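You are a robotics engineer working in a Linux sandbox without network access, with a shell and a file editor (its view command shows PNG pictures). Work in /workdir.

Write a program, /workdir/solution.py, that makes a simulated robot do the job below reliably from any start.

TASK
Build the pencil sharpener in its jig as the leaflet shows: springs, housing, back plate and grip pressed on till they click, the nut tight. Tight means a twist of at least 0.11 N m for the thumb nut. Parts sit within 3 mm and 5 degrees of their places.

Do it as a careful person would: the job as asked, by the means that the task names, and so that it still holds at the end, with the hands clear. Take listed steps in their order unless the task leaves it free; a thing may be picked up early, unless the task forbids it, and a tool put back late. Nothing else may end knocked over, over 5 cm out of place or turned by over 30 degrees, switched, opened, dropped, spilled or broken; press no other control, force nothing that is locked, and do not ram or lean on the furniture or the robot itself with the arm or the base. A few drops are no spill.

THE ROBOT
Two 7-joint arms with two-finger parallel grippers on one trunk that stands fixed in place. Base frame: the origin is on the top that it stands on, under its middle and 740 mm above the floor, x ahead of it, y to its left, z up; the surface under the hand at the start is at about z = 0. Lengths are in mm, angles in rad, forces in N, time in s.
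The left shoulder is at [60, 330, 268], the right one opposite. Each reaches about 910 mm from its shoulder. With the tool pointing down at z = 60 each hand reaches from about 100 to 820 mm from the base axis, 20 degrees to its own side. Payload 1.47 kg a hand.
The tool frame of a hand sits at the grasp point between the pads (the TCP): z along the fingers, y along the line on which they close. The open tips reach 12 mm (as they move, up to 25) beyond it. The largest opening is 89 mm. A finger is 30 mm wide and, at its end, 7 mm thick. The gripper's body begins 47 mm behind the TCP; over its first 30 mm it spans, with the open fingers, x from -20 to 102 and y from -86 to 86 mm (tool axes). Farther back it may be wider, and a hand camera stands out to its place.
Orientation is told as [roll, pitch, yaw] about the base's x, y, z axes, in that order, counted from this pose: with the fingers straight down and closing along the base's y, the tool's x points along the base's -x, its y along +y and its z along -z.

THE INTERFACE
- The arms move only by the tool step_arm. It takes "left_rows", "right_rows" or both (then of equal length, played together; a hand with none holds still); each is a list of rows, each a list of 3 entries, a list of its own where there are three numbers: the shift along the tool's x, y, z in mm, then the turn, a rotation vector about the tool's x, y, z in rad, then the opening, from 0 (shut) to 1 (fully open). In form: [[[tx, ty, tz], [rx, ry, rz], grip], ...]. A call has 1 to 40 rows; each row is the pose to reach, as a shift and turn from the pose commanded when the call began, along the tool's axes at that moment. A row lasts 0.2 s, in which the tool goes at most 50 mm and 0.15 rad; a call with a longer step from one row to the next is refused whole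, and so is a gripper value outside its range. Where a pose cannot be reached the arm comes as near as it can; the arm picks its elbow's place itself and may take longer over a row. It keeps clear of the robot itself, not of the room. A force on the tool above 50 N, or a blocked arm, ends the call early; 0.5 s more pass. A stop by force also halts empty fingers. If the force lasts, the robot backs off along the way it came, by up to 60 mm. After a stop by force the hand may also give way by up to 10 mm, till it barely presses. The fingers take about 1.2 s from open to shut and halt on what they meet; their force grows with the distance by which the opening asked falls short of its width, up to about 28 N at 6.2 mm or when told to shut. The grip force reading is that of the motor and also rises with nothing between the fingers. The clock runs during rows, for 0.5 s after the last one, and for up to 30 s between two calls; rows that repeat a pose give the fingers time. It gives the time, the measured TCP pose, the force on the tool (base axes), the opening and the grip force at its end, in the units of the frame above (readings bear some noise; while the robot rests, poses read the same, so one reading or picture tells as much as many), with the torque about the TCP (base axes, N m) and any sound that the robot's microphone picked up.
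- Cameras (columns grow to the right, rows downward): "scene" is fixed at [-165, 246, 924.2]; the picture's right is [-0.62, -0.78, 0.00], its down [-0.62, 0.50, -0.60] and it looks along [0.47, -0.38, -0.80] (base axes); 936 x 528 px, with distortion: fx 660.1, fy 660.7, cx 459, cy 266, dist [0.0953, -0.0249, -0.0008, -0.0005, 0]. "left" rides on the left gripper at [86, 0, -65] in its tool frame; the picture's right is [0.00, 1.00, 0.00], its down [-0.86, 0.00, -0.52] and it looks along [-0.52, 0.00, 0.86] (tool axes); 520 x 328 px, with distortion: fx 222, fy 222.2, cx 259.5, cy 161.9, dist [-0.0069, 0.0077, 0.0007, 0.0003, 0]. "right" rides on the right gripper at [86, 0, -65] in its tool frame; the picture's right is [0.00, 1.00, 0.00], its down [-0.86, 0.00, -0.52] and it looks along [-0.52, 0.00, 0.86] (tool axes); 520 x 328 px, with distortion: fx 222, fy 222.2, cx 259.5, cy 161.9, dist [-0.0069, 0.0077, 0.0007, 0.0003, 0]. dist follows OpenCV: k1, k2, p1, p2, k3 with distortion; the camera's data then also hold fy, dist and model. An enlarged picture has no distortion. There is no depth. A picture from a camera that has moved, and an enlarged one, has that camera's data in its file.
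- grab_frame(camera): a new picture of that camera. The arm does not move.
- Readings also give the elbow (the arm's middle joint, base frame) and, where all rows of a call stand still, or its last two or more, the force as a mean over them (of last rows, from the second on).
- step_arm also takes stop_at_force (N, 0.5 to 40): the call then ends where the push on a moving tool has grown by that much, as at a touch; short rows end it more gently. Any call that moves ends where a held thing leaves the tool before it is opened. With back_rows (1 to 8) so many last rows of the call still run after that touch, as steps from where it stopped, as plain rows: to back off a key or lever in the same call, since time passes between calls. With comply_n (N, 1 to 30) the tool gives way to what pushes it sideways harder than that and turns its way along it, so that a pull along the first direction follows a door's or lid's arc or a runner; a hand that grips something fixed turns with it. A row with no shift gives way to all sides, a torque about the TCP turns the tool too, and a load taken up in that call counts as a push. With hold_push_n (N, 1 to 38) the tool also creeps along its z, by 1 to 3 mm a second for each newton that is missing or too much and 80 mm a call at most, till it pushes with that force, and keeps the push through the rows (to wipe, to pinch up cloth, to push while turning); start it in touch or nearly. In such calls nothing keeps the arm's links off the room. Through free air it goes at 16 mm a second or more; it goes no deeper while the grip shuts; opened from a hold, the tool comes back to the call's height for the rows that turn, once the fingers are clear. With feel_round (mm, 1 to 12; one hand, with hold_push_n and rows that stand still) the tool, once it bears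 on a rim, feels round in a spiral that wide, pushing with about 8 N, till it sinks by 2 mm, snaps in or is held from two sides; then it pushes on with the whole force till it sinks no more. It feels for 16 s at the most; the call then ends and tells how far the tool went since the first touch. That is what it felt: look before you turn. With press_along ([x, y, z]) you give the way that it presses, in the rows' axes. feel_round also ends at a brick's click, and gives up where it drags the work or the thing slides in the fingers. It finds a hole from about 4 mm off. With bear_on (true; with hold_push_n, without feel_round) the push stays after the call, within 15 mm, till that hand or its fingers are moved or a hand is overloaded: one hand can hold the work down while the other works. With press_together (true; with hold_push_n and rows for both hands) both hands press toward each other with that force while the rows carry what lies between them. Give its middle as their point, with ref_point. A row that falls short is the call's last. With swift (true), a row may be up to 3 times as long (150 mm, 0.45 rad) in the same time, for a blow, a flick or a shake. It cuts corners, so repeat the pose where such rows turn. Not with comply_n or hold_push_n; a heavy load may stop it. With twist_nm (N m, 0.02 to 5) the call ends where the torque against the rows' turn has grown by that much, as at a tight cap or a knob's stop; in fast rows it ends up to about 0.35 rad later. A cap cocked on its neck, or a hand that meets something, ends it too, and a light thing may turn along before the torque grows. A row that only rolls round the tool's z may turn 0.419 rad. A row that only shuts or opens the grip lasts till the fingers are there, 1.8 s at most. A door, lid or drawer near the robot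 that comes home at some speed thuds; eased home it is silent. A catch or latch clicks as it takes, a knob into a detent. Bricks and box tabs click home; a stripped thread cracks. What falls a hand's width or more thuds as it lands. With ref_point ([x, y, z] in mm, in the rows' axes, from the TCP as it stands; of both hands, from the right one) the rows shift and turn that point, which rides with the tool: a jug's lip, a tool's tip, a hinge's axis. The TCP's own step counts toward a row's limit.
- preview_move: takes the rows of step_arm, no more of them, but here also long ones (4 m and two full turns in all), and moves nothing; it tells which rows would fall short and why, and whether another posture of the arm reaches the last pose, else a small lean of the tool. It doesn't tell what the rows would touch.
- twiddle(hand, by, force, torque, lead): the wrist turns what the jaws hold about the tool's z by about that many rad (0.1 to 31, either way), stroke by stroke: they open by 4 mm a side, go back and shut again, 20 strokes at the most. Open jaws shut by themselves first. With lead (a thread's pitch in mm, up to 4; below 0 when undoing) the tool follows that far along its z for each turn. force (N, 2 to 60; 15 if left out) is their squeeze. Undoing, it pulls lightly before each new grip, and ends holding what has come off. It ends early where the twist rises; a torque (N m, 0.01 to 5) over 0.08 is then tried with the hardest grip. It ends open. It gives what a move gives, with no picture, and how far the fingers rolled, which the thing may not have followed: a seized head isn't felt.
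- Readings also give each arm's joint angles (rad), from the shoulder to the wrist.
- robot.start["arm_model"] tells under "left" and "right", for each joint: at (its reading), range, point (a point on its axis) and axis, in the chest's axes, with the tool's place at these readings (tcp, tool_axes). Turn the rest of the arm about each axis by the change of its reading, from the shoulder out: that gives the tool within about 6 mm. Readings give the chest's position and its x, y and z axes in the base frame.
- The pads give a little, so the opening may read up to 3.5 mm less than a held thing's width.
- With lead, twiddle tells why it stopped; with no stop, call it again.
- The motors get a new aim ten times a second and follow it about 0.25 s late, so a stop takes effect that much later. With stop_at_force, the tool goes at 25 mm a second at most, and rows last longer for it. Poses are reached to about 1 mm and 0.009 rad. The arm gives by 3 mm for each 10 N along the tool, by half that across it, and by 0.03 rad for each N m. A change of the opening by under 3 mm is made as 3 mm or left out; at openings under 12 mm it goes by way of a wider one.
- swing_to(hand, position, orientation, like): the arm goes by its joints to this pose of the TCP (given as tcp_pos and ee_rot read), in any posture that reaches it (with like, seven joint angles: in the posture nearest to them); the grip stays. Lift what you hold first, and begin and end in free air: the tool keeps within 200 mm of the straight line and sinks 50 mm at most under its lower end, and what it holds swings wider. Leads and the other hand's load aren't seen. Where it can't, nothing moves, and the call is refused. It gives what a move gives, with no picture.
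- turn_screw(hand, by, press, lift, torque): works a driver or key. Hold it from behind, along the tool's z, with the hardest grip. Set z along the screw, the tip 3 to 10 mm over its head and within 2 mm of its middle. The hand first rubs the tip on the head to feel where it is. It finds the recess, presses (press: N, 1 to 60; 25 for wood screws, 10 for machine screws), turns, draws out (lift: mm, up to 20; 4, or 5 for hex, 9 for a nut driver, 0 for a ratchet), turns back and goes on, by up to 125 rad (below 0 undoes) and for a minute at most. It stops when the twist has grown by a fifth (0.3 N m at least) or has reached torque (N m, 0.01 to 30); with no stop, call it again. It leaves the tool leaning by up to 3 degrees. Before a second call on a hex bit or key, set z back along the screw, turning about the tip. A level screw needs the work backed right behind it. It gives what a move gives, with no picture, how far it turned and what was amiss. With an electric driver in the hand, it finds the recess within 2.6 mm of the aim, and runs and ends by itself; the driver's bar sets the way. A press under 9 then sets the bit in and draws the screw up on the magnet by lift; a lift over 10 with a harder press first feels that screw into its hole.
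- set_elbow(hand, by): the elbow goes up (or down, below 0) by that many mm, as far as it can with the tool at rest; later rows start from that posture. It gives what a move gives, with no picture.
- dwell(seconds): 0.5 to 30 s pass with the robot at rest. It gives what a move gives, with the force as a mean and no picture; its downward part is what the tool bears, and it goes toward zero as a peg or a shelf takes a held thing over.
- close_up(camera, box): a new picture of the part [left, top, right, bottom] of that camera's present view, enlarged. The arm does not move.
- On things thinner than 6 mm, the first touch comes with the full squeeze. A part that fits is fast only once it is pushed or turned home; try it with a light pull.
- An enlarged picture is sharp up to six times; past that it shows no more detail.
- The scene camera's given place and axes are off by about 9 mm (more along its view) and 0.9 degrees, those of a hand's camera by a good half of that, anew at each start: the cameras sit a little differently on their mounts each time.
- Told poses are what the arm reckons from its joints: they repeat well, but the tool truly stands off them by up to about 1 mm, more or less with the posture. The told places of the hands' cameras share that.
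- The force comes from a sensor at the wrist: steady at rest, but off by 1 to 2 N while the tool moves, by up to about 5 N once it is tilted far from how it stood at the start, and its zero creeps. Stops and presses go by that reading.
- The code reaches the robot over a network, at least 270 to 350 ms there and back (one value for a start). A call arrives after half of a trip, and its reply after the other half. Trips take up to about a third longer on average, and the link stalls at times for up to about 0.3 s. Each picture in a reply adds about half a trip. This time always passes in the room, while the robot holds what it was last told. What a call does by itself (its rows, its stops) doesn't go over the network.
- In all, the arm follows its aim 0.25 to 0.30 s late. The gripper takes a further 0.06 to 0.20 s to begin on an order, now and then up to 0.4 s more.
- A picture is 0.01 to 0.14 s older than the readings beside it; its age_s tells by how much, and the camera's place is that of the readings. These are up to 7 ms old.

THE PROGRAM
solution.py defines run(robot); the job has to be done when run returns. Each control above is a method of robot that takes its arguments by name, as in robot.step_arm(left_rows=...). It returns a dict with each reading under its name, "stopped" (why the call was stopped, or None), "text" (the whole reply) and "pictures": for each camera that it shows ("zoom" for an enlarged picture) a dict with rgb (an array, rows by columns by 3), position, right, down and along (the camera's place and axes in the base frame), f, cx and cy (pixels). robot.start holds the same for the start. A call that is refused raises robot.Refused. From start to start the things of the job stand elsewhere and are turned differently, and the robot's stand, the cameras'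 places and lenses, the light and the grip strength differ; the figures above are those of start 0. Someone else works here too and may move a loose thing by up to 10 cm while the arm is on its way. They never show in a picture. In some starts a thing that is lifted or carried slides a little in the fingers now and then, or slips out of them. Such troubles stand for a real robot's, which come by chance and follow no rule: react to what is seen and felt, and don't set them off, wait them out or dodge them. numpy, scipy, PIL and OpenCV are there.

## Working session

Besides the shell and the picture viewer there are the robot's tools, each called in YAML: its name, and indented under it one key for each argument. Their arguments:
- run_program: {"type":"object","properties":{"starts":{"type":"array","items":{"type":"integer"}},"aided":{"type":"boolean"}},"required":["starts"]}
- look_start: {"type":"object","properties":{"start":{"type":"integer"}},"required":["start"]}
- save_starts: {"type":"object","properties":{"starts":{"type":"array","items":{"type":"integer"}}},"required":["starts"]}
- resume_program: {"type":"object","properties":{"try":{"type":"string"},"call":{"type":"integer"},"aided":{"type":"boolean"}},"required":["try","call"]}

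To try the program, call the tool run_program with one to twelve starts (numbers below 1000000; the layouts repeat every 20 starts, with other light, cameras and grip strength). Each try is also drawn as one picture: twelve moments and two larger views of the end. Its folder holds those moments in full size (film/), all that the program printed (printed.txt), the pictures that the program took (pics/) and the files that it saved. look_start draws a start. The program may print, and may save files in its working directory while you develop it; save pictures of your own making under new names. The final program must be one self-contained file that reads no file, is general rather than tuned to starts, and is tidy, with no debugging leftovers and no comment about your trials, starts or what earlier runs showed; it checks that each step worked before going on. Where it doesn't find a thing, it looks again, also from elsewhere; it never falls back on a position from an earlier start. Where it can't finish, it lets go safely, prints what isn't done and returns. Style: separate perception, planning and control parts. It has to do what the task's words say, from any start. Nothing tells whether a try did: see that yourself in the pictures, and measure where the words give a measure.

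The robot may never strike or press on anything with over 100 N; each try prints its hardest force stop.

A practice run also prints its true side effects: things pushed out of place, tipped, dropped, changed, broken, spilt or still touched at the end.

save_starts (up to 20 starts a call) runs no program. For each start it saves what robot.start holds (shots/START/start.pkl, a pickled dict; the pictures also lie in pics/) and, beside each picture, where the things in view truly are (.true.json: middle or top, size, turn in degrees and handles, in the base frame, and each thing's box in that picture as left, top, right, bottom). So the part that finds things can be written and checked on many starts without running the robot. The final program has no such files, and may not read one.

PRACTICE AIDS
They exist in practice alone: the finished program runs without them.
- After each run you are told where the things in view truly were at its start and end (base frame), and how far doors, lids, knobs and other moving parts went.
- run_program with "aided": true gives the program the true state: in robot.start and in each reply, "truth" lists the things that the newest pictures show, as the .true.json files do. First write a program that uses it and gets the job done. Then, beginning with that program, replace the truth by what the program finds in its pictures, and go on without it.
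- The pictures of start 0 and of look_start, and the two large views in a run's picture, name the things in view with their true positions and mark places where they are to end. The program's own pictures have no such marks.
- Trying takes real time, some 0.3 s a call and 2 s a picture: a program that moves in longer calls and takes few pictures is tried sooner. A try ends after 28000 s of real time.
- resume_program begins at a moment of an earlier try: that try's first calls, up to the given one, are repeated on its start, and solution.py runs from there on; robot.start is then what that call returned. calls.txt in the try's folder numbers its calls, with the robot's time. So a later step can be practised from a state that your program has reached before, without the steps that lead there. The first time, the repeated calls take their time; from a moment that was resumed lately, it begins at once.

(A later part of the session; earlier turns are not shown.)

```bash
cd /workdir; sed -n 1,270p src/40_plan.py
```

```text
# =============================================================================
# Planning
# =============================================================================

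def polar(base, hand):
    """A hand pose about an arm's base: radius, azimuth, height, turn (0 with the camera outermost) and lean."""
    dx, dy = hand[:2, 3] - base
    azimuth, heading = np.arctan2(dy, dx), yaw_of(hand)
    return np.array([np.hypot(dx, dy), azimuth, hand[2, 3], wrap(heading - azimuth - np.pi), lean_of(flat(yaw=-heading) @ hand)])


def from_polar(base, radius, azimuth, z, turn=0.0, lean=0.0):
    return flat(*base, 0, azimuth) @ flat(radius, 0, z, np.pi + turn) @ leaning(lean)


def turned(base, pose, turn):
    """An upright hand at that pose's place, with this turn."""
    return from_polar(base, *polar(base, pose)[:3], turn)


def drawn_back(hand, height):
    return hand @ flat(z=height / hand[2, 2])


def over_table(hand, opening):
    """The hand's pose, raised if any of the hand would be under the table's top."""
    lowest = apply(hand, [(x, 0, box[4]) for box in hand_boxes(opening) for x in box[:2]])[:, 2].min()
    return shifted(hand, dz=max(0.0, TABLE_HEIGHT - lowest))


def finger_tips(hand, opening):
    across = [side * (opening / 2 + thickness) for side in (-1, 1) for thickness in (0, 7)]
    return apply(hand, list(product((-PAD_HALF_WIDTH, PAD_HALF_WIDTH), across, [-finger_reach(opening)])))


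class Kinematics:
    """An arm's joints.  The arm is always kept with its elbow straight above the line from its base to its wrist."""

    FREE = [0, 1, 3, 4, 5, 6]
    SHOULDER, ELBOW, WRIST = 1, 3, 5

    def __init__(self, model, chest):
        self.rest, self.limits = np.array(model["at"]), np.array(model["range"])
        self.points, self.axes = np.add(model["point"], chest), unit(np.array(model["axis"]))
        self.hand = rigid(Rotation.from_matrix(np.transpose(model["tool_axes"]) * TOOL_AXES).as_matrix(), np.add(model["tcp"], chest))
        self.base = self.points[0, :2]

    def chain(self, angles):
        """The hand's pose, and each joint's place and axis."""
        pose, points, axes = np.eye(4), [], []
        for point, axis, turn in zip(self.points, self.axes, Rotation.from_rotvec(self.axes * np.c_[angles - self.rest]).as_matrix()):
            points.append(apply(pose, point))
            axes.append(pose[:3, :3] @ axis)
            pose = pose @ rigid(turn, point - turn @ point)
        return pose @ self.hand, np.array(points), np.array(axes)

    def skeleton(self, angles):
        """Points along the arm from the shoulder to the hand, and lastly the elbow's motor, which stands out to one side."""
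        hand, points, axes = self.chain(angles)
        knots = [*points[[self.SHOULDER, self.ELBOW, self.WRIST]], *apply(hand, [(0, 0, 220), (-60, 0, 80), (0, 0, 30)])]
        return np.vstack([*(np.linspace(a, b, 8) for a, b in zip(knots, knots[1:])), points[self.ELBOW] - 75 * axes[self.ELBOW]])

    def solve(self, goal, overbend=0.0):
        """The joint angles for a hand pose, or None; the elbow may be taken to bend that much beyond its limit."""
        _, azimuth, _, turn, _ = polar(self.base, goal)
        angles = np.array([azimuth * np.sign(self.axes[0, 2]), 0.0, 0.0, 2.0, 0.0, 1.15, 0.0])
        angles[6] = turn * np.sign(self.chain(angles)[2][6, 2])
        for _ in range(40):
            pose, points, axes = self.chain(angles)
            miss = np.r_[goal[:3, 3] - pose[:3, 3], 300 * to_vector(goal @ inverse(pose))[3:]]
            if np.abs(miss).max() < 0.2:
                angles[[4, 6]] = wrap(angles[[4, 6]])
                highest = self.limits[:, 1] + overbend * np.eye(7)[self.ELBOW]
                return angles if ((angles > self.limits[:, 0] + 0.02) & (angles < highest - 0.02)).all() else None
            jacobian = np.c_[np.cross(axes, pose[:3, 3] - points), 300 * axes][self.FREE].T
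            step = jacobian.T @ np.linalg.solve(jacobian @ jacobian.T + 100 * np.eye(6), miss)
            angles[self.FREE] += step / max(1.0, 3 * np.abs(step).max())
        return None


class Obstacles:
    """Points that a hand has to keep away from, given in clouds with a margin each."""

    def __init__(self, clouds):
        self.points = np.vstack([points for points, _ in clouds])
        self.margins = np.concatenate([np.full(len(points), margin) for points, margin in clouds])

    def room(self, boxes, hands, enough=10.0):
        """The least distance beyond the margins from a hand at any of these poses; its boxes are taller than any thing.

        A hand that leans far is tried higher up as well, as it might pass under the points.
        """
        boxes = np.array(boxes)
        low, high = boxes[:, [0, 2, 4]], boxes[:, [1, 3, 4]] + (0, 0, 150)
        least = enough
        for hand in (shifted(hand, dz=dz) for hand in hands for dz in range(0, 1 if tilt_of(hand) < 0.7 else 61, 15)):
            local = apply(inverse(hand), self.points)
            near = np.maximum(low.min(0) - local, local - high.max(0)).max(1) < self.margins + least
            if near.any():
                outside = np.maximum(low - local[near, None], local[near, None] - high).clip(0)
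                gaps = np.linalg.norm(outside, axis=2).min(1)
                least = min(least, float((gaps - self.margins[near] - (gaps == 0)).min()))
            if least < 0:
                break
        return least

    def spare(self, skeleton, radius=55.0):
        """Whether an arm's links between the elbow and the hand keep clear of all but its own shoulder."""
        links = skeleton[8:24]
        tall = (self.points[:, 2] > min(200, links[:, 2].min() - 100)) & (np.linalg.norm(self.points[:, :2] - skeleton[0, :2], axis=1) > 100)
        return bool((np.linalg.norm(links[:, None] - self.points[tall], axis=2) - self.margins[tall] > radius).all())


def gap_to(points, boxes, hand):
    """The least distance from a hand to points that it may reach under."""
    return Obstacles([(apply(inverse(hand), points), 0.0)]).room(boxes, [flat()])


class Way:
    """From where a hand is to a goal: straight moves up to a height, stops round the arm's base, straight moves down.

    To get past the trunk, the hand may go round in a lane: tucked in or stretched out, at a given radius from the base.
    """

    def __init__(self, arm, goal, height, lane, allowed):
        self.base, self.height, self.lane, self.allowed, self.slow = arm.base, height, lane, allowed, False
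        self.rise, self.descent = self.ramp(arm.aim), self.ramp(goal)[::-1]
        first, last = polar(self.base, self.rise[-1]), polar(self.base, self.descent[0])
        self.places = np.linspace(first, last, 2 + int(abs(last[1] - first[1]) / 1.2))
        if lane:
            self.places = np.array([first, *((lane, *place[1:]) for place in self.places), last])
        self.stops = [from_polar(self.base, *place) for place in self.places]

    def ramp(self, hand):
        """From a pose up to where the arm can swing; very near its base or far from it, the hand backs out the way it points."""
        radius, azimuth, z, turn, lean = polar(self.base, hand)
        height = max(z, self.height)
        lifted = shifted(hand, dz=min(height - z, 120)) if 260 < radius < 670 else drawn_back(hand, min(height - z, 40 if radius < 670 else 20))
        radius, turn = np.clip(polar(self.base, lifted)[0], 260, 700 - 0.4 * height), np.clip(turn, -2.95, 2.95)
        top = from_polar(self.base, radius, azimuth, height, turn, lean if 0 < lean < 0.65 else 0.0)
        return [lifted if self.allowed(lifted) else hand, top]

    def slowed(self, bulge, turn):
        """The same way by close stops for straight moves, bulging to one side; the hand swings to this turn for them, and back."""
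        places = np.vstack([self.places[0], *(np.linspace(a, b, 6)[1:] for a, b in zip(self.places, self.places[1:]))])
        side = unit((self.stops[-1] - self.stops[0])[[1, 0], 3] * (1, -1))
        stops = [turned(self.base, shifted(from_polar(self.base, *place), *bulge * np.sin(angle) * side), turn) @ leaning(place[4])
                 for place, angle in zip(places, np.linspace(0, np.pi, len(places)))]
        way = copy(self)
        way.stops, way.slow = [self.stops[0], *stops, self.stops[-1]], True
        return way

    def risk(self, things, load):
        """Grows with the height, with the length, and most with the stretch on which the part hangs over other things."""
        points = np.array([(stop @ load.held)[:2, 3] for stop in steps_along(self.stops[1:-1], 10, 9)])
        over = things.query(points)[0] < min(load.pick.part.shape.radius, 40) + 12
        return self.height + np.linalg.norm(np.diff(points, axis=0), axis=1) @ (over[1:] + 0.15)


@dataclass
class Pick:
    """A way to take a part; turn is that between the part as it lies and its look-alike that the grasp refers to."""
    arm: object
    part: Part
    grasp: Grasp
    turn: float
    to_fit: bool
    cost: float

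    def hand(self, pose):
        return pose @ flat(yaw=self.turn) @ self.grasp.hand

    def hover(self, pose, top):
        """The hand drawn back from its grasp, with the tips well over that height."""
        hand = self.hand(pose)
        return drawn_back(hand, top + 25 - finger_tips(hand, self.grasp.width)[:, 2].min())


@dataclass
class Load:
    """A part in a hand: how it was taken, its pose in the hand's frame then and now, and how often it was tried in its seat.

    doubt is how much lower it may hang if the camera has lost track of it.  bumped tells that it met something over the table.
    """
    pick: Pick
    taken: np.ndarray
    held: np.ndarray
    tries: int = 0
    doubt: float = 0.0
    bumped: bool = False

    @property
    def ready(self):
        """Whether the part is held as it has to be to be fitted.  The spindle can't stand on the table, and is fitted as it is held."""
        if self.pick.part is SPINDLE:
            return tilt_of(SPINDLE.stance(self.held)) < 0.3
        slide = self.held @ self.pick.grasp.hand
        spot = inverse(self.pick.grasp.hand) @ flat(self.pick.grasp.x, self.pick.grasp.y, self.pick.grasp.tip)
        askew = self.doubt or tilt_of(slide) > 0.1 or distance(slide @ spot, spot) > 3.5
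        return self.pick.to_fit and self.tries < 2 and not askew

    @property
    def pose(self):
        return self.pick.arm.pose @ self.held

    @property
    def box(self):
        corners = apply(self.held, self.pick.part.shape.corners)
        (x0, y0, z0), (x1, y1, _) = corners.min(0), corners.max(0)
        return x0, x1, y0, y1, z0 - self.doubt

    def hand_for(self, pose):
        """The hand's pose that brings the part there; the hand stays upright unless the part has tipped in it."""
        return pose @ inverse(self.held if tilt_of(self.held) > 0.03 else upright(self.held))


def awkwardness(part, grasp):
    """The cost of a grasp on a standing part.  The more the pads' edge slants, the higher up it crosses the part's middle."""
    missed = (PAD_HALF_WIDTH - grasp.aside) * np.tan(grasp.lean)
    return (0.7 * (grasp.width < 10) + 3 * grasp.lean + (grasp.gape - 12) / 150
            + max(0.0, missed - 1.5) / 2 + 2 * max(0.0, grasp.tip + missed + 2.5 - part.shape.height))


def rescues(part, pose):
    """Grasps for a part that has fallen over; the more upright and gently it can be set down, the less they cost."""
    ways, costs, floor = [], [], max(TABLE_HEIGHT, part.shape.heights(pose).min())

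    def frames(spot, *depths):
        return [inverse(pose) @ flat(*spot[:2, 3], z, yaw_of(spot)) for z in sorted({max(floor, spot[2, 3] - depth) for depth in depths})]

    for waist in part.waists:
        spot = pose @ flat(waist.x, waist.y, waist.tip, waist.yaw)
        if abs(spot[2, 1]) < 0.27:
            ways += [Grasp(0, 0, 0.6, waist.width, 0, aside, lean, gape, frame) for frame in frames(spot, 6, 14, 20) for gape in (12, 5)
                     for lean, aside in ((-1.1, -16), (0.47, 13), (0.65, 13), (0, 0), (0, 13), (0, -13))]
    if (part.turns == ROUND or part is HOUSING) and abs(pose[2, 2]) < 0.2:
        middle = apply(pose, part.shape.middle)
        lengthwise, = frames(flat(*middle[:2], part.shape.heights(pose).max(), np.arctan2(-pose[0, 2], pose[1, 2])), 23)
        ways += [Grasp(0, 0, 0.6, part.shape.height, yaw, aside, 0, 8, lengthwise) for yaw in (0, np.pi) for aside in (0, 14, -14)]
    for grasp in ways:
        stance = part.stance(inverse(grasp.hand))
        drop = distance(over_table(stance @ grasp.hand, grasp.width), stance @ grasp.hand)
        costs.append(2 * tilt_of(stance) + drop / 10 - grasp.gape / 10 + (pose @ grasp.frame)[2, 3] / 10)
    return list(zip(ways, np.subtract(costs, min(costs, default=0))))


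class Planner:
    """Chooses grasps, ways, places to look from and places to set a part down."""

    # Lean, aside and gape of a grasp.  Wide open, the fingers reach farther round the robot's base.
    SLANTS = ([(lean, aside, 12) for lean, aside in ((0, 0), (0.15, 8), (0.3, 12), (0.45, 13), (0.6, 14), (0.3, 7), (0.36, 4), (0.4, 1))]
              + [(0.5, aside, gape) for aside in (12, 10.5, 9, 8, 7, 6, 4.5, 3, 1, -1) for gape in (45, 90)]
              + [(0.3, 2, 90), (0.25, -2, 90)])
    MOST_TURN, OVERBEND = 2.85, 0.135

    def __init__(self, world, builder, helper):
        self.world, self.builder, self.helper = world, builder, helper
        self.refused, self.bumps, self.parking, self.parked = [], [], {}, {}
        for arm in (builder, helper):
            self.choose_parking(arm)

    def choose_parking(self, arm):
        """Finds a pose high up and inside the work area for an arm to wait in."""
        for azimuth in (0, 0.4, -0.4, 0.8, -0.8):
            self.parking[arm] = from_polar(arm.base, 260, azimuth, 600)
            self.parked[arm] = arm.joints.skeleton(arm.joints.solve(self.parking[arm]))
            if self.world.holds(self.parked[arm]):
                return

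    def obstacles(self, arm, margin=0.0, without=()):
```

```bash
cd /workdir; sed -n 271,520p src/40_plan.py
```

```text
        """The things on the table, the robot's stand, and the other arm where it is parked."""
        clouds = [(shape.cloud(pose), margin) for shape, pose in self.world.bodies(*without)]
        clouds += [(shape.cloud(pose), 0.0) for shape, pose in self.world.stand]
        return Obstacles(clouds + [(self.parked[self.helper if arm is self.builder else self.builder], 60.0)])

    def has_room(self, arm, angles, obstacles):
        """Whether the elbow and the hand stay inside the work area, and the links clear of the obstacles."""
        skeleton = arm.joints.skeleton(angles)
        return self.world.holds(skeleton) and obstacles.spare(skeleton)

    def keeps_off_walls(self, arm, hand):
        angles = arm.joints.solve(hand, self.OVERBEND)
        return angles is None or self.world.holds(arm.joints.skeleton(angles))

    def wrist_is_clear(self, arm, hand):
        """Behind a hand that leans far, the wrist comes low enough to meet things."""
        angles = arm.joints.solve(hand, self.OVERBEND) if tilt_of(hand) > 0.7 else None
        return angles is None or self.obstacles(arm, 32.0).spare(arm.joints.skeleton(angles))

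    def can_stand(self, arm, hand, overbend=0.0):
        angles = arm.joints.solve(hand, overbend)
        return angles is not None and self.has_room(arm, angles, self.obstacles(arm, without=self.world.poses))

    def reaches(self, arm, hand, opening=30.0):
        """Near its base an arm gets a little farther in than its usual posture allows; the finger tips are kept off the bases."""
        if any(np.linalg.norm(finger_tips(hand, opening) - (*each.base, 58), axis=1).min() < 82 for each in self.parked):
            return False
        if any(arm is who and distance(hand, pose) < 12 and np.trace(hand @ inverse(pose)) > 3.995 for who, pose in self.refused):
            return False
        return abs(polar(arm.base, hand)[3]) < self.MOST_TURN and self.can_stand(arm, hand, self.OVERBEND) and self.wrist_is_clear(arm, hand)

    def by_the_body(self, arm, hand):
        """Whether a hand or its wrist is close to the trunk or to the other arm's base."""
        others = [pose for _, pose in self.world.stand if distance_across(pose, flat(*arm.base)) > 1]
        return any(distance_across(hand @ flat(z=z), pose) < 220 for z in (0, 200) for pose in others)

    def can_shut(self, hand, width):
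        """Whether the finger tips, which come forward as they shut, stay off the arms' feet: squares that bulge in front."""
        tips = np.vstack([finger_tips(hand, width)[:, :2] - each.base for each in self.parked])
        return np.abs(tips).max(1).min() > 51 and np.linalg.norm(tips - (16, 0), axis=1).min() > 55

    def route(self, arm, goal, boxes, ready, load):
        """A clear way to a pose, or None.  An empty hand takes the lowest one; a part is carried low and over bare table.

        The hand fills the boxes up to the last stop, and the ready ones from there on.
        """
        obstacles, lowest = self.obstacles(arm, 12.0), min(box[4] for box in boxes + ready)
        levels = (60, 100, 150, 220, 290)[0 if load else 1:] if LEAFLET in self.world.poses else (290,)
        ways = [Way(arm, goal, level - lowest, lane, partial(self.keeps_off_walls, arm)) for lane in (0, 185, 235, 400) for level in levels]
        if load:
            things = cKDTree(obstacles.points[:, :2])
            slow = [way.slowed(bulge, turn) for way in ways for turn in way.places[[-1, 0], 3]
                    for bulge in ([0] if way.lane else (0, 40, -40, 80, -80, 120, -120))]
            ways = sorted(slow, key=lambda way: (way.lane > 0, way.risk(things, load))) + ways
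        cramped = []
        for way in ways:
            descent = way.descent[:1] + steps_along(way.descent, 30, 0.3)
            if obstacles.room(ready, descent) > 0 and self.can_swing(arm, way.stops, boxes, obstacles):
                if obstacles.room(boxes, steps_along(way.rise, 30, 0.3)) > 0:
                    return way
                cramped.append(way)
        return max(cramped, key=lambda way: way.height, default=None)

    def can_swing(self, arm, stops, boxes, obstacles):
        """Whether the arm keeps clear as it goes by its joints from one of these poses to the next."""
        if obstacles.room(boxes, stops) <= 0:
            return False
        postures = [arm.joints.solve(stop) for stop in stops]
        if any(angles is None for angles in postures):
            return False
        passed = [angles for a, b in zip(postures, postures[1:]) for angles in np.linspace(a, b, 3 + int(np.abs(b - a).max() / 0.12))[1:]]
        return (obstacles.room(boxes, (arm.joints.chain(angles)[0] for angles in passed)) > 0
                and all(self.has_room(arm, angles, obstacles) for angles in passed[::-2]))

    def options(self, part, pose, to_fit):
        """All ways to take a part: by the builder as it has to be held to be fitted, or else by either arm in any way."""
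        arms = [self.builder] if part is SPINDLE else [self.builder, self.helper]
        turns = np.arange(part.turns) * 2 * np.pi / part.turns
        if part.turns == ROUND:
            turns += polar(self.builder.base, pose)[1] - yaw_of(pose)
        if tilt_of(pose) > 0.6:
            turns, holds = [0.0], [] if to_fit else [(arm, grasp, cost) for grasp, cost in rescues(part, pose) for arm in arms]
        elif to_fit or part is SPINDLE:
            seat = self.world.frame @ part.seat
            usable = [grasp for grasp in part.grasps if self.reaches(self.builder, seat @ grasp.hand)]
            holds = [(self.builder, grasp, 0.8 * rank) for rank, grasp in enumerate(usable[:1] if part.turns > 1 else usable)]
        else:
            own = [*part.handles, *part.grasps] if part.turns == 1 else part.handles or part.grasps[:1]
            grasps = [replace(grasp, lean=lean, aside=aside, gape=gape) for grasp in own for lean, aside, gape in self.SLANTS]
            holds = [(arm, grasp, awkwardness(part, grasp)) for arm in arms for grasp in grasps]
        picks = [Pick(arm, part, grasp, turn, to_fit, cost) for arm, grasp, cost in holds for turn in turns]
        for pick in picks:
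            hand = pick.hand(pose)
            pick.cost += 0.25 * abs(polar(pick.arm.base, hand)[3]) + 3 * (pick.arm is self.helper)
            pick.cost += sum(0.8 for arm, refused in self.refused if arm is pick.arm and distance(refused, hand) < 70)
            failures = sum(distance(bump, hand) < 25 and abs(bump[:3, 1] @ hand[:3, 1]) > 0.98 for bump in self.bumps)
            pick.cost += 1.5 * failures if failures < 3 else np.inf
        return sorted((pick for pick in picks if pick.cost < np.inf), key=lambda pick: pick.cost)

    def best_pick(self, part, pose, to_fit):
        """The cheapest way to take a part at that pose, a tight one costing more; None if there is none."""
        obstacles = {arm: self.obstacles(arm, without=[part]) for arm in (self.builder, self.helper)}
        itself, best = np.r_[part.shape.cloud(pose), apply(pose, part.shape.corners)], None
        for pick in self.options(part, pose, to_fit):
            if best and pick.cost > best.cost:
                break
            boxes, hands = hand_boxes(pick.grasp.opening), [pick.hand(pose), pick.hover(pose, part.shape.heights(pose).max())]
            room = obstacles[pick.arm].room(boxes, hands)
            pick.cost += 0.3 * max(0.0, 8 - room) + 2 * (pick.grasp.lean < 0 and self.by_the_body(pick.arm, hands[1]))
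            if (room > 2 and (not best or pick.cost < best.cost) and gap_to(itself, boxes, hands[0]) > 1
                    and distance(over_table(hands[0], pick.grasp.width), hands[0]) < 0.5
                    and self.can_shut(hands[0], pick.grasp.width) and self.reaches(pick.arm, hands[0], pick.grasp.opening)
                    and self.keeps_off_walls(pick.arm, hands[1])
                    and all(self.wrist_is_clear(pick.arm, hand) for hand in steps_along(hands, 50, 1))):
                best = pick
        return best

    def pick(self, part):
        pose = self.world.poses[part]
        return self.best_pick(part, pose, True) or self.best_pick(part, pose, False)

    def drags(self, part):
        """Where the builder's shut finger tips can bear on a part, each with a shift that takes it away from other things."""
        arm, skin = self.builder, apply(self.world.poses[part], part.shape.skin)
        obstacles, boxes = self.obstacles(arm, without=[part]), hand_boxes(0)
        things = cKDTree(obstacles.points[obstacles.points[:, 2] < 130, :2])
        shifts = sorted(circle(0, 0, 60), key=lambda shift: -sum(things.query(skin[::9, :2] + share * shift)[0].clip(0, 70).mean()
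                                                                 for share in (0.25, 0.5, 1)))
        spots = skin[skin[:, 2] >= [skin[near, 2].max() for near in cKDTree(skin[:, :2]).query_ball_point(skin[:, :2], 6)]]
        spots = spots[np.argsort(-things.query(spots[:, :2])[0])][::1 + len(spots) // 12]
        for shift, spot, aside, turn in product(shifts[:8:2], spots, (0, 11, -11), sorted(np.arange(-2.5, 2.6, 0.5), key=abs)):
            start = turned(arm.base, flat(*spot), turn) @ flat(aside, 0, finger_reach(0))
            path = [shifted(start, *share * shift) for share in (0, 0.3, 0.6, 1)]
            if (gap_to(skin, boxes, shifted(start, dz=2.5)) > 0 and obstacles.room(boxes, path) > 2
                    and self.reaches(arm, path[0], 0) and self.reaches(arm, path[-1], 0)):
                yield start, shift

    def spin_for(self, load):
        """The turn from its seat with which a part goes in.  The spindle may take any, if the arm can't put it in straight."""
        arm, part = self.builder, load.pick.part
        obstacles, boxes = self.obstacles(arm), hand_boxes(load.pick.grasp.width + 5)

        def suits(spin):
            hand = load.hand_for(self.world.frame @ part.seat @ flat(yaw=spin))
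            return self.reaches(arm, hand) and self.can_stand(arm, hand, 0.1 * self.OVERBEND) and obstacles.room(boxes, [hand]) > 0

        spins = list(filter(suits, sorted(np.arange(-3, 3.1, 0.5), key=abs))) if part is SPINDLE else []
        return spins[load.tries % len(spins)] if spins else 0.0

    def ahead(self, part):
        """The planner for the time when this part's turn has come."""
        later = copy(self)
        later.world = self.world.foreseen(part)
        return later

    def hemmed_in(self, part):
        """Whether a part that stands by the builder's base is much easier to take now than with more built next to it."""
        if self.world.holder(part) is BLOCK or distance_across(self.world.poses.get(part, self.world.frame), flat(*self.builder.base)) > 150:
            return False
        now, later = self.pick(part), self.ahead(part).pick(part)
        return now is not None and (later is None or later.cost > now.cost + 1)

    def first_to_take(self, part):
        """The part itself, or one to be moved first: one that will be hemmed in, or one that leaves no room for the fingers."""
        world, later = self.world, STEPS[STEPS.index(part) + 1:]
        first = next(filter(self.hemmed_in, later), None)
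        if first or self.pick(part):
            return first or part
        for other in later:
            if other in world.poses and distance_across(world.poses[other], world.poses[part]) < other.shape.radius + 100:
                without = copy(self)
                without.world = copy(world)
                without.world.poses = {thing: pose for thing, pose in world.poses.items() if thing is not other}
                if world.holder(other) is other and without.pick(part) and self.pick(other):
                    return other
        return part

    def spots(self, load):
        """Hand poses at which to set the held part down so that the builder can take it well; near and roomy ones first."""
        arm, part, table = load.pick.arm, load.pick.part, self.world.table
        obstacles = self.obstacles(arm)
        taken = cKDTree(np.vstack([obstacles.points[obstacles.points[:, 2] < 130, :2], *(bump[:2, 3] for bump in self.bumps)]))
        cells = grid(table.min(0), table.max(0), 20)
        radii = np.linalg.norm(cells - self.builder.base, axis=1)
        apart = np.min([np.linalg.norm(cells - pose[:2, 3], axis=1) for _, pose in self.world.stand], axis=0)
        room = taken.query(cells)[0]
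        usable = (Delaunay(table).find_simplex(cells) >= 0) & (radii > 235) & (radii < 640) & (apart > 170) & (room > 25)
        costs = np.linalg.norm(cells - arm.aim[:2, 3], axis=1) - 6 * room.clip(0, 25 + part.shape.radius)
        stance, later = flat(yaw=yaw_of(arm.aim)) @ part.stance(load.held), self.ahead(part)
        middle = apply(stance, part.shape.corners).mean(0)[:2]
        for dearest, count in ((0.65, 60), (3.0, 300)):
            for cell, eighth in product(cells[usable][np.argsort(costs[usable])[:count]], (0, 1, -1, 2, -2, 3, -3, 4)):
                pose = flat(*cell, 0, eighth * np.pi / 4) @ flat(*-middle) @ stance
                hand = over_table(load.hand_for(pose), load.pick.grasp.width)
                if (taken.query(apply(pose, part.shape.tops)[:, :2])[0].min() > 15
                        and obstacles.room(hand_boxes(load.pick.grasp.width + 12), [hand]) > 6 and self.reaches(arm, hand)):
                    again = later.best_pick(part, pose, tilt_of(pose) < 0.6)
                    if again and again.cost < dearest:
                        yield hand

    def viewpoints(self, cells, wanted):
        """Poses from which the builder's camera sees most of the wanted cells of the table, best first."""
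        arm, options = self.builder, []
        focal, centre, _ = arm.lens
        bodies = self.world.stand + self.world.bodies(LEAFLET, *STEPS)
        for radius, azimuth in ((r, a) for r in (290, 400, 520) for a in np.arange(-2.4, 2.5, 0.4)):
            for turn in (-2.4, -1.2, 0.0, 1.2, 2.4):
                hand = from_polar(arm.base, radius, azimuth, Arm.LOOKOUT_HEIGHT, turn)
                if (apply(inverse(self.world.frame), hand[:3, 3]) < (*World.AREA[1] + 50, np.inf)).all():
                    camera = hand @ arm.mount
                    local = apply(inverse(camera), cells)
                    pixels = centre + focal * local[:, :2] / np.maximum(local[:, 2:], 1.0)
                    seen = ((pixels > (15, 15)) & (pixels < (505, 225))).all(1) & (np.linalg.norm(local, axis=1) < 640)
                    seen[seen] = ~hidden(cells[seen], camera[:3, 3], bodies)
                    options.append((hand, seen))
        return [hand for hand, seen in sorted(options, key=lambda option: -wanted[option[1]].sum())]

    def open_places(self, arm):
        """Poses with much room round them, for a hand that finds no way on from where it is."""
        azimuth, turn = polar(arm.base, self.parking[arm])[1], np.clip(polar(arm.base, arm.aim)[3], -2.8, 2.8)
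        return [from_polar(arm.base, radius, azimuth, z, turn) for z in (220, 330) for radius in (300, 400)]

    def views_round(self, arm, place):
        """For each of three sides, the poses from which an arm's camera can look at a place, near ones first."""
        radius, azimuth = polar(arm.base, place)[:2]
        return [[from_polar(arm.base, max(radius, 240), azimuth + aside, z, turn) for z in (190, 250) for aside in (0, -0.25, 0.25)]
                for turn in (0.0, -1.9, 1.9)]

    def calibration_views(self, arm):
        """Poses round the jig that show it from all sides."""
        above = self.world.frame @ flat(-21, 0, max(160, self.world.top + 50), np.pi)
        return [above @ flat(0, side) for side in (-130, 130)] + [turned(arm.base, above, turn) for turn in (-2.3, -0.75, 0.8, 2.35)]

    def crank_stop(self):
        """The helper's way to where its shut fingers lie in the crank's path, and the turn and angle of a stroke clear of it."""
        frame, helper = self.world.frame, self.helper
        for azimuth, lift in product((1.48, 1.1, 1.85, 0.7), (60, 0, 120)):
            stop = frame @ flat(yaw=azimuth) @ flat(39, 0, 100) @ leaning(-1.2) @ flat(z=finger_reach(0), yaw=-np.pi / 2)
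            way = [shifted(stop @ flat(z=90), dz=lift), stop @ flat(z=90), stop]
            obstacles = self.obstacles(helper, 5.0, [JIG, *self.world.fitted])
            if (all(self.can_stand(helper, pose) for pose in way)
                    and self.can_swing(helper, [helper.aim, way[0]], hand_boxes(0), obstacles)):
                towards = wrap(yaw_of(frame) + azimuth - polar(self.builder.base, frame)[1])
                first, last = max((towards - 1.1, -2.8), (2.8, towards + 1.1), key=lambda span: span[0] - span[1])
                return way, first, min(2.2, first - last)
        return None
```

```bash
cd /workdir; cat src/50_control.py
```

```text
# =============================================================================
# Control
# =============================================================================

class Setback(Exception):
    """Something went wrong in a step, which is then begun again."""


class Unreachable(Setback):
    """The arm can't get to a pose."""


class Refusal(Unreachable):
    """The robot didn't begin a move."""


class Stuck(Exception):
    """A step can't be done."""


class Arm:
    """One arm with its gripper and camera.  It keeps count of the pose last commanded, as rows start from that."""

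    ROW_SHIFT, CARRYING_SHIFT, ROW_TURN, ROWS = 45.0, 24.0, 0.14, 40
    LOOKOUT_HEIGHT = 330.0

    def __init__(self, robot, side):
        self.robot, self.side = robot, side
        self.reading = robot.start
        self.joints = Kinematics(robot.start["arm_model"][side], robot.start["chest position"])
        self.base = self.joints.base
        self.aim, self.grip = self.pose, 1.0
        picture = robot.start["pictures"][side]
        self.told_mount = inverse(self.pose) @ rigid(camera_axes(picture), picture["position"])
        self.mount, self.calibrated = self.told_mount, False
        self.lens = picture["f"], np.array([picture["cx"], picture["cy"]]), np.array(picture["rgb"].shape[1::-1])
        self.load_width = None
        self.sounds = []

    def read(self, name):
        return np.array(self.reading[f"{self.side}_{name}"], float)

    @property
    def pose(self):
        return rigid(Rotation.from_euler("xyz", self.read("ee_rot")).as_matrix(), self.read("tcp_pos"))

    @property
    def opening(self):
        return float(self.read("grip_width"))

    def call(self, control, **arguments):
        """Orders a move; returns why it was stopped, or None."""
        try:
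            self.reading = getattr(self.robot, control)(**arguments)
        except self.robot.Refused as refusal:
            raise Refusal(f"the {self.side} arm refused a move: {refusal}") from refusal
        if self.reading.get("heard"):
            self.sounds.append(self.reading["heard"])
        return self.reading["stopped"]

    def check_load(self):
        if self.load_width is not None and self.opening < self.grip * FULL_OPENING + min(3.0, self.load_width / 2):
            self.load_width = None
            raise Setback("the part slipped out of the fingers")

    def rows(self, poses):
        steps = [to_vector(inverse(self.aim) @ pose) for pose in poses]
        return {f"{self.side}_rows": [[(TOOL_AXES * s[:3]).tolist(), (TOOL_AXES * s[3:]).tolist(), self.grip] for s in steps]}

    def can_follow(self, poses):
        """Whether the joints, and the robot's own body, let the hand pass through these poses."""
        path = steps_along([self.aim, *poses], self.ROW_SHIFT, self.ROW_TURN)[:self.ROWS]
        return "every row is in reach" in self.robot.preview_move(**self.rows(path))["text"]

    def follow(self, poses, stride=ROW_SHIFT, **options):
        """Moves through the poses in straight lines; returns why the move ended early, or None.

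        If the hand comes to rest short of its aim with nothing pushing it back, the move is taken up again from there.
        """
        path, lapses = steps_along([self.aim, *poses], stride, self.ROW_TURN), 0
        while path:
            part = path[:self.ROWS]
            stopped = self.call("step_arm", **self.rows(part), **options)
            short = distance(self.pose, part[-1]) > (5 if lapses < 2 else 15) + np.linalg.norm(self.read("ft_force"))
            passed, self.aim = nearest_on([self.aim, *part], self.pose) if stopped or short else (len(part), part[-1])
            self.check_load()
            if stopped or (short and lapses == 2):
                return stopped or "the arm fell short"
            path = path[passed:]
            if short:
                ahead = [pose for pose in path[:-1] if distance(pose, self.aim) > 2]
                path, lapses = steps_along([self.aim, *ahead, path[-1]], stride, self.ROW_TURN), lapses + 1
        return None

    def go(self, poses, **options):
        """A move that has to get through."""
        stopped = self.follow(poses, **options)
        if stopped:
            raise (Unreachable if "blocked" in stopped else Setback)(f"a move of the {self.side} arm ended early: {stopped}")

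    def swing(self, goal):
        """Goes by the joints, into the posture with the elbow straight above the line from the base to the hand."""
        like = self.joints.solve(goal)
        stopped = self.call("swing_to", hand=self.side, position=goal[:3, 3].tolist(), like=None if like is None else like.tolist(),
                            orientation=Rotation.from_matrix(goal[:3, :3]).as_euler("xyz").tolist())
        self.aim = self.pose if stopped else goal
        self.check_load()
        if stopped:
            raise (Unreachable if "blocked" in stopped else Setback)(f"a swing of the {self.side} arm ended early: {stopped}")

    def turn_to(self, goal):
        """Turns the hand on the spot: in a swing, or by rows where it is too near the robot's body for that."""
        try:
            self.swing(goal)
        except Refusal:
            self.go([from_polar(self.base, *(polar(self.base, self.aim) + polar(self.base, goal)) / 2), goal])

    def arrive(self, goal, wiggle=0.025):
        """Comes to the pose from a little above and aside in yaw, since very small steps are not made."""
        for _ in range(3):
            stopped = self.follow([goal @ flat(0, 0, 3.5, wiggle), goal], stop_at_force=6)
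            miss = to_vector(inverse(goal) @ self.pose)
            if stopped or (np.hypot(*miss[:2]) < 0.3 and np.abs(miss[3:]).max() < 0.006):
                break
            self.aim = self.pose

    def open_to(self, width):
        self.grip, self.load_width = float(np.clip(width / FULL_OPENING, 0, 1)), None
        self.call("step_arm", **self.rows([self.aim]))

    def press(self, most=30.0, step=3.0):
        """Pushes straight down till there is a click, and eases off; tells whether it clicked.

        The arm bends outwards as it pushes, so the aim leans inwards to match.
        """
        start, rest, heard = self.pose, self.read("ft_force"), len(self.sounds)
        outward = unit(start[:2, 3] - self.base)
        for _ in range(9):
            force = self.read("ft_force") - rest
            if "snap" in self.sounds[heard:] or force[2] > most:
                break
            drift = self.pose[:2, 3] - start[:2, 3] - 0.15 * force[:2]
            self.follow([shifted(self.aim, *(-0.25 * step * outward - 0.7 * drift), -step)] * 2)
        self.follow([shifted(start, dz=self.pose[2, 3] - start[2, 3] - 0.5)])
        return "snap" in self.sounds[heard:]

    def rub(self, goal, push):
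        """Goes to the side while bearing down with a steady force."""
        self.call("step_arm", **self.rows(steps_along([self.aim, goal], 4, self.ROW_TURN)), hold_push_n=push)
        self.aim = self.pose

    def roll(self, angle, **options):
        """Shuts the fingers, turns about the hand's axis, anticlockwise as seen from above, and opens them again."""
        opening, turns = self.opening, np.r_[np.zeros(7), np.linspace(0, angle, 2 + int(abs(angle) / 0.405))[1:]]
        stopped = self.call("step_arm", **{f"{self.side}_rows": [[[0, 0, 0], [0, 0, -turn], 0.0] for turn in turns.tolist()]}, **options)
        self.aim = self.pose
        self.open_to(opening)
        return stopped

    def twiddle(self, angle, lead, torque):
        stopped = self.call("twiddle", hand=self.side, by=angle, lead=lead, torque=torque)
        self.aim, self.grip = self.pose, self.opening / FULL_OPENING
        return stopped

    def picture(self, box):
        picture = self.robot.close_up(camera=self.side, box=[float(v) for v in box])["pictures"]["zoom"]
        hand = rigid(camera_axes(picture) @ self.told_mount[:3, :3].T, self.read("tcp_pos"))
        return View(picture, hand, self.mount, self.opening)

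    def picture_of(self, points, margin=4.0):
        """The largest picture that holds these points."""
        focal, centre, size = self.lens
        local = apply(inverse(self.pose @ self.mount), points)
        pixels = (centre + focal * local[:, :2] / np.maximum(local[:, 2:], 1.0)).clip(0, size)
        low, high = pixels.min(0) - margin, pixels.max(0) + margin
        span = size * np.clip(((high - low) / size).max(), 1 / 6, 1)
        corner = ((low + high - span) / 2).clip(0, size - span)
        return self.picture([*corner, *(corner + span)])

    def whole_picture(self):
        return self.picture([0, 0, *self.lens[2]])

    def panorama(self):
        """Enlarged pictures of all that lies above the fingers in the camera's view."""
        return [self.picture([left, top, left + 200, top + 126]) for top in (0, 114) for left in (0, 160, 320)]


def camera_axes(picture):
    return Rotation.from_matrix(np.c_[picture["right"], picture["down"], picture["along"]]).as_matrix()


def nearest_on(path, pose):
    """The pose on the path that lies nearest to the given one, and before it the number of the stretch that it is on."""
    options = []
    for a, b in zip(path, path[1:]):
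        run = b[:3, 3] - a[:3, 3]
        options.append(between(a, b, np.clip((pose[:3, 3] - a[:3, 3]) @ run / (run @ run + 1e-9), 0, 1)))
    return min(enumerate(options), key=lambda option: np.linalg.norm(to_vector(inverse(option[1]) @ pose) * [1, 1, 1, 30, 30, 30]))
```

```bash
cd /workdir; sed -n 1,280p src/60_job.py
```

```text
# =============================================================================
# The job
# =============================================================================

class Job:
    """The right arm builds.  The left one fetches what the right can't take, and stops the crank while the nut is tightened."""

    TRIES = 10
    CLEAR_HEIGHT = 95.0
    THREAD_PITCH, NUT_TORQUE = 0.8, 0.16
    PROBES = [(0, 0)] + [(r * np.cos(a), r * np.sin(a)) for r, first in ((0.7, 0), (0.8, 0.8), (1.5, 0.4))
                         for a in first + np.array([0, 2, 1, 3]) * np.pi / 2]

    def __init__(self, robot):
        self.builder, self.helper = Arm(robot, "right"), Arm(robot, "left")
        self.world = World([self.builder.base, self.helper.base])
        self.planner = Planner(self.world, self.builder, self.helper)
        self.arm, self.load, self.setbacks = self.helper, None, 0
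        self.todo = [("find the jig", self.find_jig), ("find the parts", self.find_parts)]
        for part in STEPS:
            self.todo.append((f"fit the {part.name}", partial(self.add, part)))
            if part is SPINDLE:
                self.todo.append(("turn the spindle to its place", self.set_spindle))
            if part is NUT:
                self.todo += [("run the nut down", self.run_nut_down), ("tighten the nut", self.tighten_nut)]
            if part in (NUT, GRIP):
                self.todo.append(("turn the crank to its place", self.set_crank))
        self.todo.append(("take the hands away", self.withdraw))

    def run(self):
        while self.todo:
            self.persist(*self.todo[0])
            self.todo.pop(0)

    def persist(self, name, step):
        last = None
        for self.setbacks in range(self.TRIES):
            try:
                if last:
                    self.back_off()
                if isinstance(last, Unreachable):
                    with suppress(Unreachable):
                        self.travel_to_any(self.arm, self.planner.open_places(self.arm))
                return step()
            except Setback as setback:
                print(f"Setback in '{name}': {setback}.")
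                last = setback
        raise Stuck(f"can't {name}")

    # ----- Getting about -----

    def use(self, arm):
        """Hands the work area over to an arm."""
        if arm is not self.arm:
            self.travel(self.arm, self.planner.parking[self.arm], 0)
            self.arm = arm

    def travel(self, arm, goal, opening=None, beyond=()):
        """Takes a hand to a pose, feeling its way wherever it is low; it has to be able to go on to the poses beyond."""
        opening = arm.opening if opening is None else opening
        boxes, ready = (hand_boxes(width) + ([self.load.box] if self.load else []) for width in (arm.opening, opening))
        way = self.planner.route(arm, goal, boxes, ready, self.load)
        if way is None:
            raise Unreachable(f"the {arm.side} arm has no clear way")
        stride = Arm.CARRYING_SHIFT if self.load else Arm.ROW_SHIFT
        arm.go(way.rise, stride=stride)
        if way.slow:
            arm.turn_to(way.stops[1])
            arm.go(way.stops[2:-1], stride=stride)
        for stop in way.stops[-1 if way.slow else 1:]:
            arm.swing(stop)
        if not self.load and abs(opening - arm.opening) > 2:
            arm.open_to(opening)
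        if distance(arm.aim, goal) > 1 or beyond:
            if not arm.can_follow([*way.descent, goal, *beyond]):
                raise Unreachable(f"the {arm.side} arm can't reach the place")
            path = steps_along([*way.descent, goal], 20, 0.1)
            free = [pose for pose in path if pose[2, 3] + min(box[4] for box in ready) > self.CLEAR_HEIGHT]
            if free:
                arm.go(free[1::2] + free[-1:], stride=stride)
            if len(free) < len(path):
                arm.go(path[len(free):], stop_at_force=7)

    def travel_to_any(self, arm, goals, opening=None):
        """Goes to the first of these poses that the arm can get to, and returns it."""
        for goal in islice((goal for goal in goals if self.planner.reaches(arm, goal)), 25):
            self.planner.refused.append((arm, goal))
            with suppress(Unreachable):
                self.travel(arm, goal, opening)
                return self.planner.refused.pop()[1]
        raise Unreachable(f"the {arm.side} arm can't get to any of the places")

    def back_off(self):
        """After a setback, lifts the hand clear of the work and notes whether it has lost its part."""
        arm, load = self.arm, self.load
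        if load and arm.load_width is None:
            self.world.last_seen[load.pick.part], self.load = load.pose, None
        if JIG in self.world.poses and distance_across(arm.aim, self.world.frame) < 110:
            lowest = self.load.box[4] if self.load else -finger_reach(arm.opening)
            arm.go([shifted(arm.aim, dz=max(0.0, self.world.top + 15 - arm.aim[2, 3] - lowest))], stop_at_force=12)

    def withdraw(self):
        self.travel(self.arm, turned(self.arm.base, self.world.frame @ flat(z=Arm.LOOKOUT_HEIGHT), 0))

    # ----- Finding things -----

    def lookouts(self, near, reach, stations):
        """Looks over the table, first within reach of a place; yields the pictures from each station."""
        cells = self.world.cells()
        wanted = np.exp(-np.linalg.norm(cells[:, :2] - near[:2, 3], axis=1) / reach)
        self.use(self.builder)
        for _ in range(stations):
            self.travel_to_any(self.builder, self.planner.viewpoints(cells, wanted), 0)
            views = self.builder.panorama()
            yield views
            for view in views:
                wanted[view.sample(view.free_of(self.world.stand), cells) > 0.5] *= 0.05

    def survey(self, things, near, stations=9):
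        """Looks over the table, first near a place, till the things are found."""
        world, views = self.world, []
        for fresh in self.lookouts(near, 400 if len(things) > 1 else 150, stations):
            views = views[-12:] * self.builder.calibrated + fresh
            world.review(fresh)
            for thing in world.loose() if JIG in world.poses else [JIG]:
                if thing not in world.poses and (fit := world.seek(thing, views)).score > thing.sure:
                    world.put(thing, fit.pose)
            if all(thing in world.poses for thing in things):
                return

    def look_round(self, place):
        """Pictures of a place from three sides."""
        views = []
        for goals in self.planner.views_round(self.arm, place):
            with suppress(Unreachable):
                self.travel_to_any(self.arm, goals, 0)
                views += [self.arm.picture([130, top, 390, top + 164]) for top in (0, 76)]
        return views

    def recover(self, part):
        """Looks closely for a part that may have fallen: where it was lost, then wherever it seems to show from afar."""
        world, middle = self.world, flat(*part.shape.middle)
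        lost = world.last_seen[part] @ middle
        views = self.look_round(lost)
        looks, best = [(lost, views)] if len(views) > 2 else [], world.seek_fallen(part, views, lost)
        lookouts = self.lookouts(lost, 150, 7)
        while best.score < part.sure_fallen and (views := next(lookouts, None)):
            hint = world.seek_fallen(part, views)
            place = hint.pose @ middle
            if hint.score < 0.5 * part.sure_fallen:
                continue
            close = next((close for other, close in looks if distance_across(place, other) < 40), None)
            if close is None:
                close = self.look_round(place) or views
                looks.append((place, close))
                best = best_of([best, world.seek_fallen(part, close, place)])
            again = examine_fallen(close, part, world.bodies(LEAFLET), 0.3, hint.pose)
            if again.score > max(0.9 * best.score, 0.5 * part.sure_fallen):
                best = best_of([best, again, hint])
        if best.score > 0.65 * part.sure_fallen:
            world.put(part, right_way_up([view for _, close in looks for view in close], best.pose) if part is HOUSING else best.pose)

    def find(self, thing):
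        if thing in self.world.touched:
            self.recover(thing)
        else:
            self.survey([thing], self.world.last_seen.get(thing, self.world.frame))
        if thing not in self.world.poses:
            raise Stuck(f"the {thing.name} is nowhere to be seen")

    def find_jig(self):
        world, arm = self.world, self.builder
        world.forget(JIG)
        self.find(JIG)
        self.planner.choose_parking(arm)
        self.travel(arm, world.frame @ flat(-20, 0, Arm.LOOKOUT_HEIGHT), 0)
        view = arm.whole_picture()
        leaflet = find_leaflet(view, world.frame)
        if leaflet.score > LEAFLET.sure:
            world.put(LEAFLET, leaflet.pose)
        self.calibrate(arm)
        if LEAFLET in world.poses:
            view.pose = view.hand @ arm.mount
            world.put(LEAFLET, find_leaflet(view, world.frame).pose)

    def calibrate(self, arm):
        """Measures how an arm's camera sits, from pictures of the jig."""
        world, views = self.world, []
        for goal in self.planner.calibration_views(arm):
            with suppress(Unreachable):
                self.travel_to_any(arm, [goal], FULL_OPENING)
                views.append(self.picture_of(JIG, 12))
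        if len(views) < 3:
            raise Setback("the jig can't be seen from enough sides")
        fit, mount = calibrate(views, world.shape(JIG), world.frame, world.around(world.frame, *world.members(JIG)), arm.mount)
        if fit.score < (0.47 if arm is self.builder else 0.35):
            raise Setback("the pictures of the jig don't agree")
        arm.mount, arm.calibrated = mount, True
        if arm is self.builder:
            world.put(JIG, upright(fit.pose))

    def find_parts(self):
        self.survey(self.world.loose(), self.world.frame, 6)

    def picture_of(self, thing, margin=4.0):
        return self.arm.picture_of(apply(self.world.poses[thing], self.world.shape(thing).corners), margin)

    # ----- Taking and setting down -----

    def add(self, part):
        """Brings a part into its seat.  One that isn't held as it has to be is set down in a good place and taken again."""
        for _ in range(12):
            if part in self.world.fitted:
                return self.inspect(part)
            if not self.load:
                if part is HOUSING and self.setbacks > 1:
                    self.check_drawer()
                if part not in self.world.poses:
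                    self.find(self.world.holder(part))
                self.take(self.planner.first_to_take(part))
            elif self.load.pick.part is part and self.load.ready:
                self.fit()
            else:
                self.set_down()
        raise Setback(f"the {part.name} can't be brought to hand")

    def take(self, part):
        """Takes a part.  The grasp is chosen anew if it is awkward, or if the part, seen from near by, needs another heading."""
        world, holder = self.world, self.world.holder(part)
        try:
            for _ in range(2):
                pick = self.approach(part)
                for thing in dict.fromkeys([holder, part]):
                    if not world.locate(thing, [self.picture_of(thing, 12)], 3 if thing is holder else 1):
                        raise Setback(f"the {thing.name} isn't where it was")
                if awkwardness(part, pick.grasp) < 2 and pick.hand(world.poses[part])[:3, 1] @ pick.arm.aim[:3, 1] > 0.98:
                    break
            self.grasp(pick)
        except Setback:
            world.forget(world.holder(part))
            raise

    def approach(self, part):
        """Brings a hand above a part, ready to take it; returns how."""
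        world = self.world
        for _ in range(18):
            pick, pose = self.planner.pick(part), world.poses[part]
            if pick is None:
                break
            self.use(pick.arm)
            if not pick.arm.calibrated:
                self.calibrate(pick.arm)
            top = max(thing.shape.heights(world.poses[thing]).max() for thing in world.members(world.holder(part)))
            try:
                self.travel(pick.arm, pick.hover(pose, top), pick.grasp.opening, [pick.hand(pose)])
                return pick
            except Unreachable:
                self.planner.refused.append((pick.arm, pick.hand(pose)))
        self.planner.refused.clear()
        self.planner.bumps.clear()
        if part in world.touched and part not in world.pegged:
            self.drag(part)
        raise Unreachable(f"there is no way to take the {part.name} where it is")

    def drag(self, part):
        """Drags a part into the open under the shut finger tips."""
        world, arm = self.world, self.builder
        self.use(arm)
        for start, shift in islice(self.planner.drags(part), 12):
            with suppress(Unreachable):
                self.travel(arm, shifted(start, dz=30), 0, [start, shifted(start, *shift)])
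                arm.follow([shifted(start, dz=5), shifted(start, dz=-6)], 3, stop_at_force=3)
                arm.rub(shifted(arm.aim, *shift), 5)
                world.put(part, shifted(world.poses[part], *shift))
                return arm.go([shifted(arm.aim, dz=35)], stride=15)

    def grasp(self, pick):
        """From above a part: goes down round it, makes sure that it is still there, shuts the fingers and lifts it."""
        world, arm, part = self.world, pick.arm, pick.part
        hand = pick.hand(world.poses[part])
```

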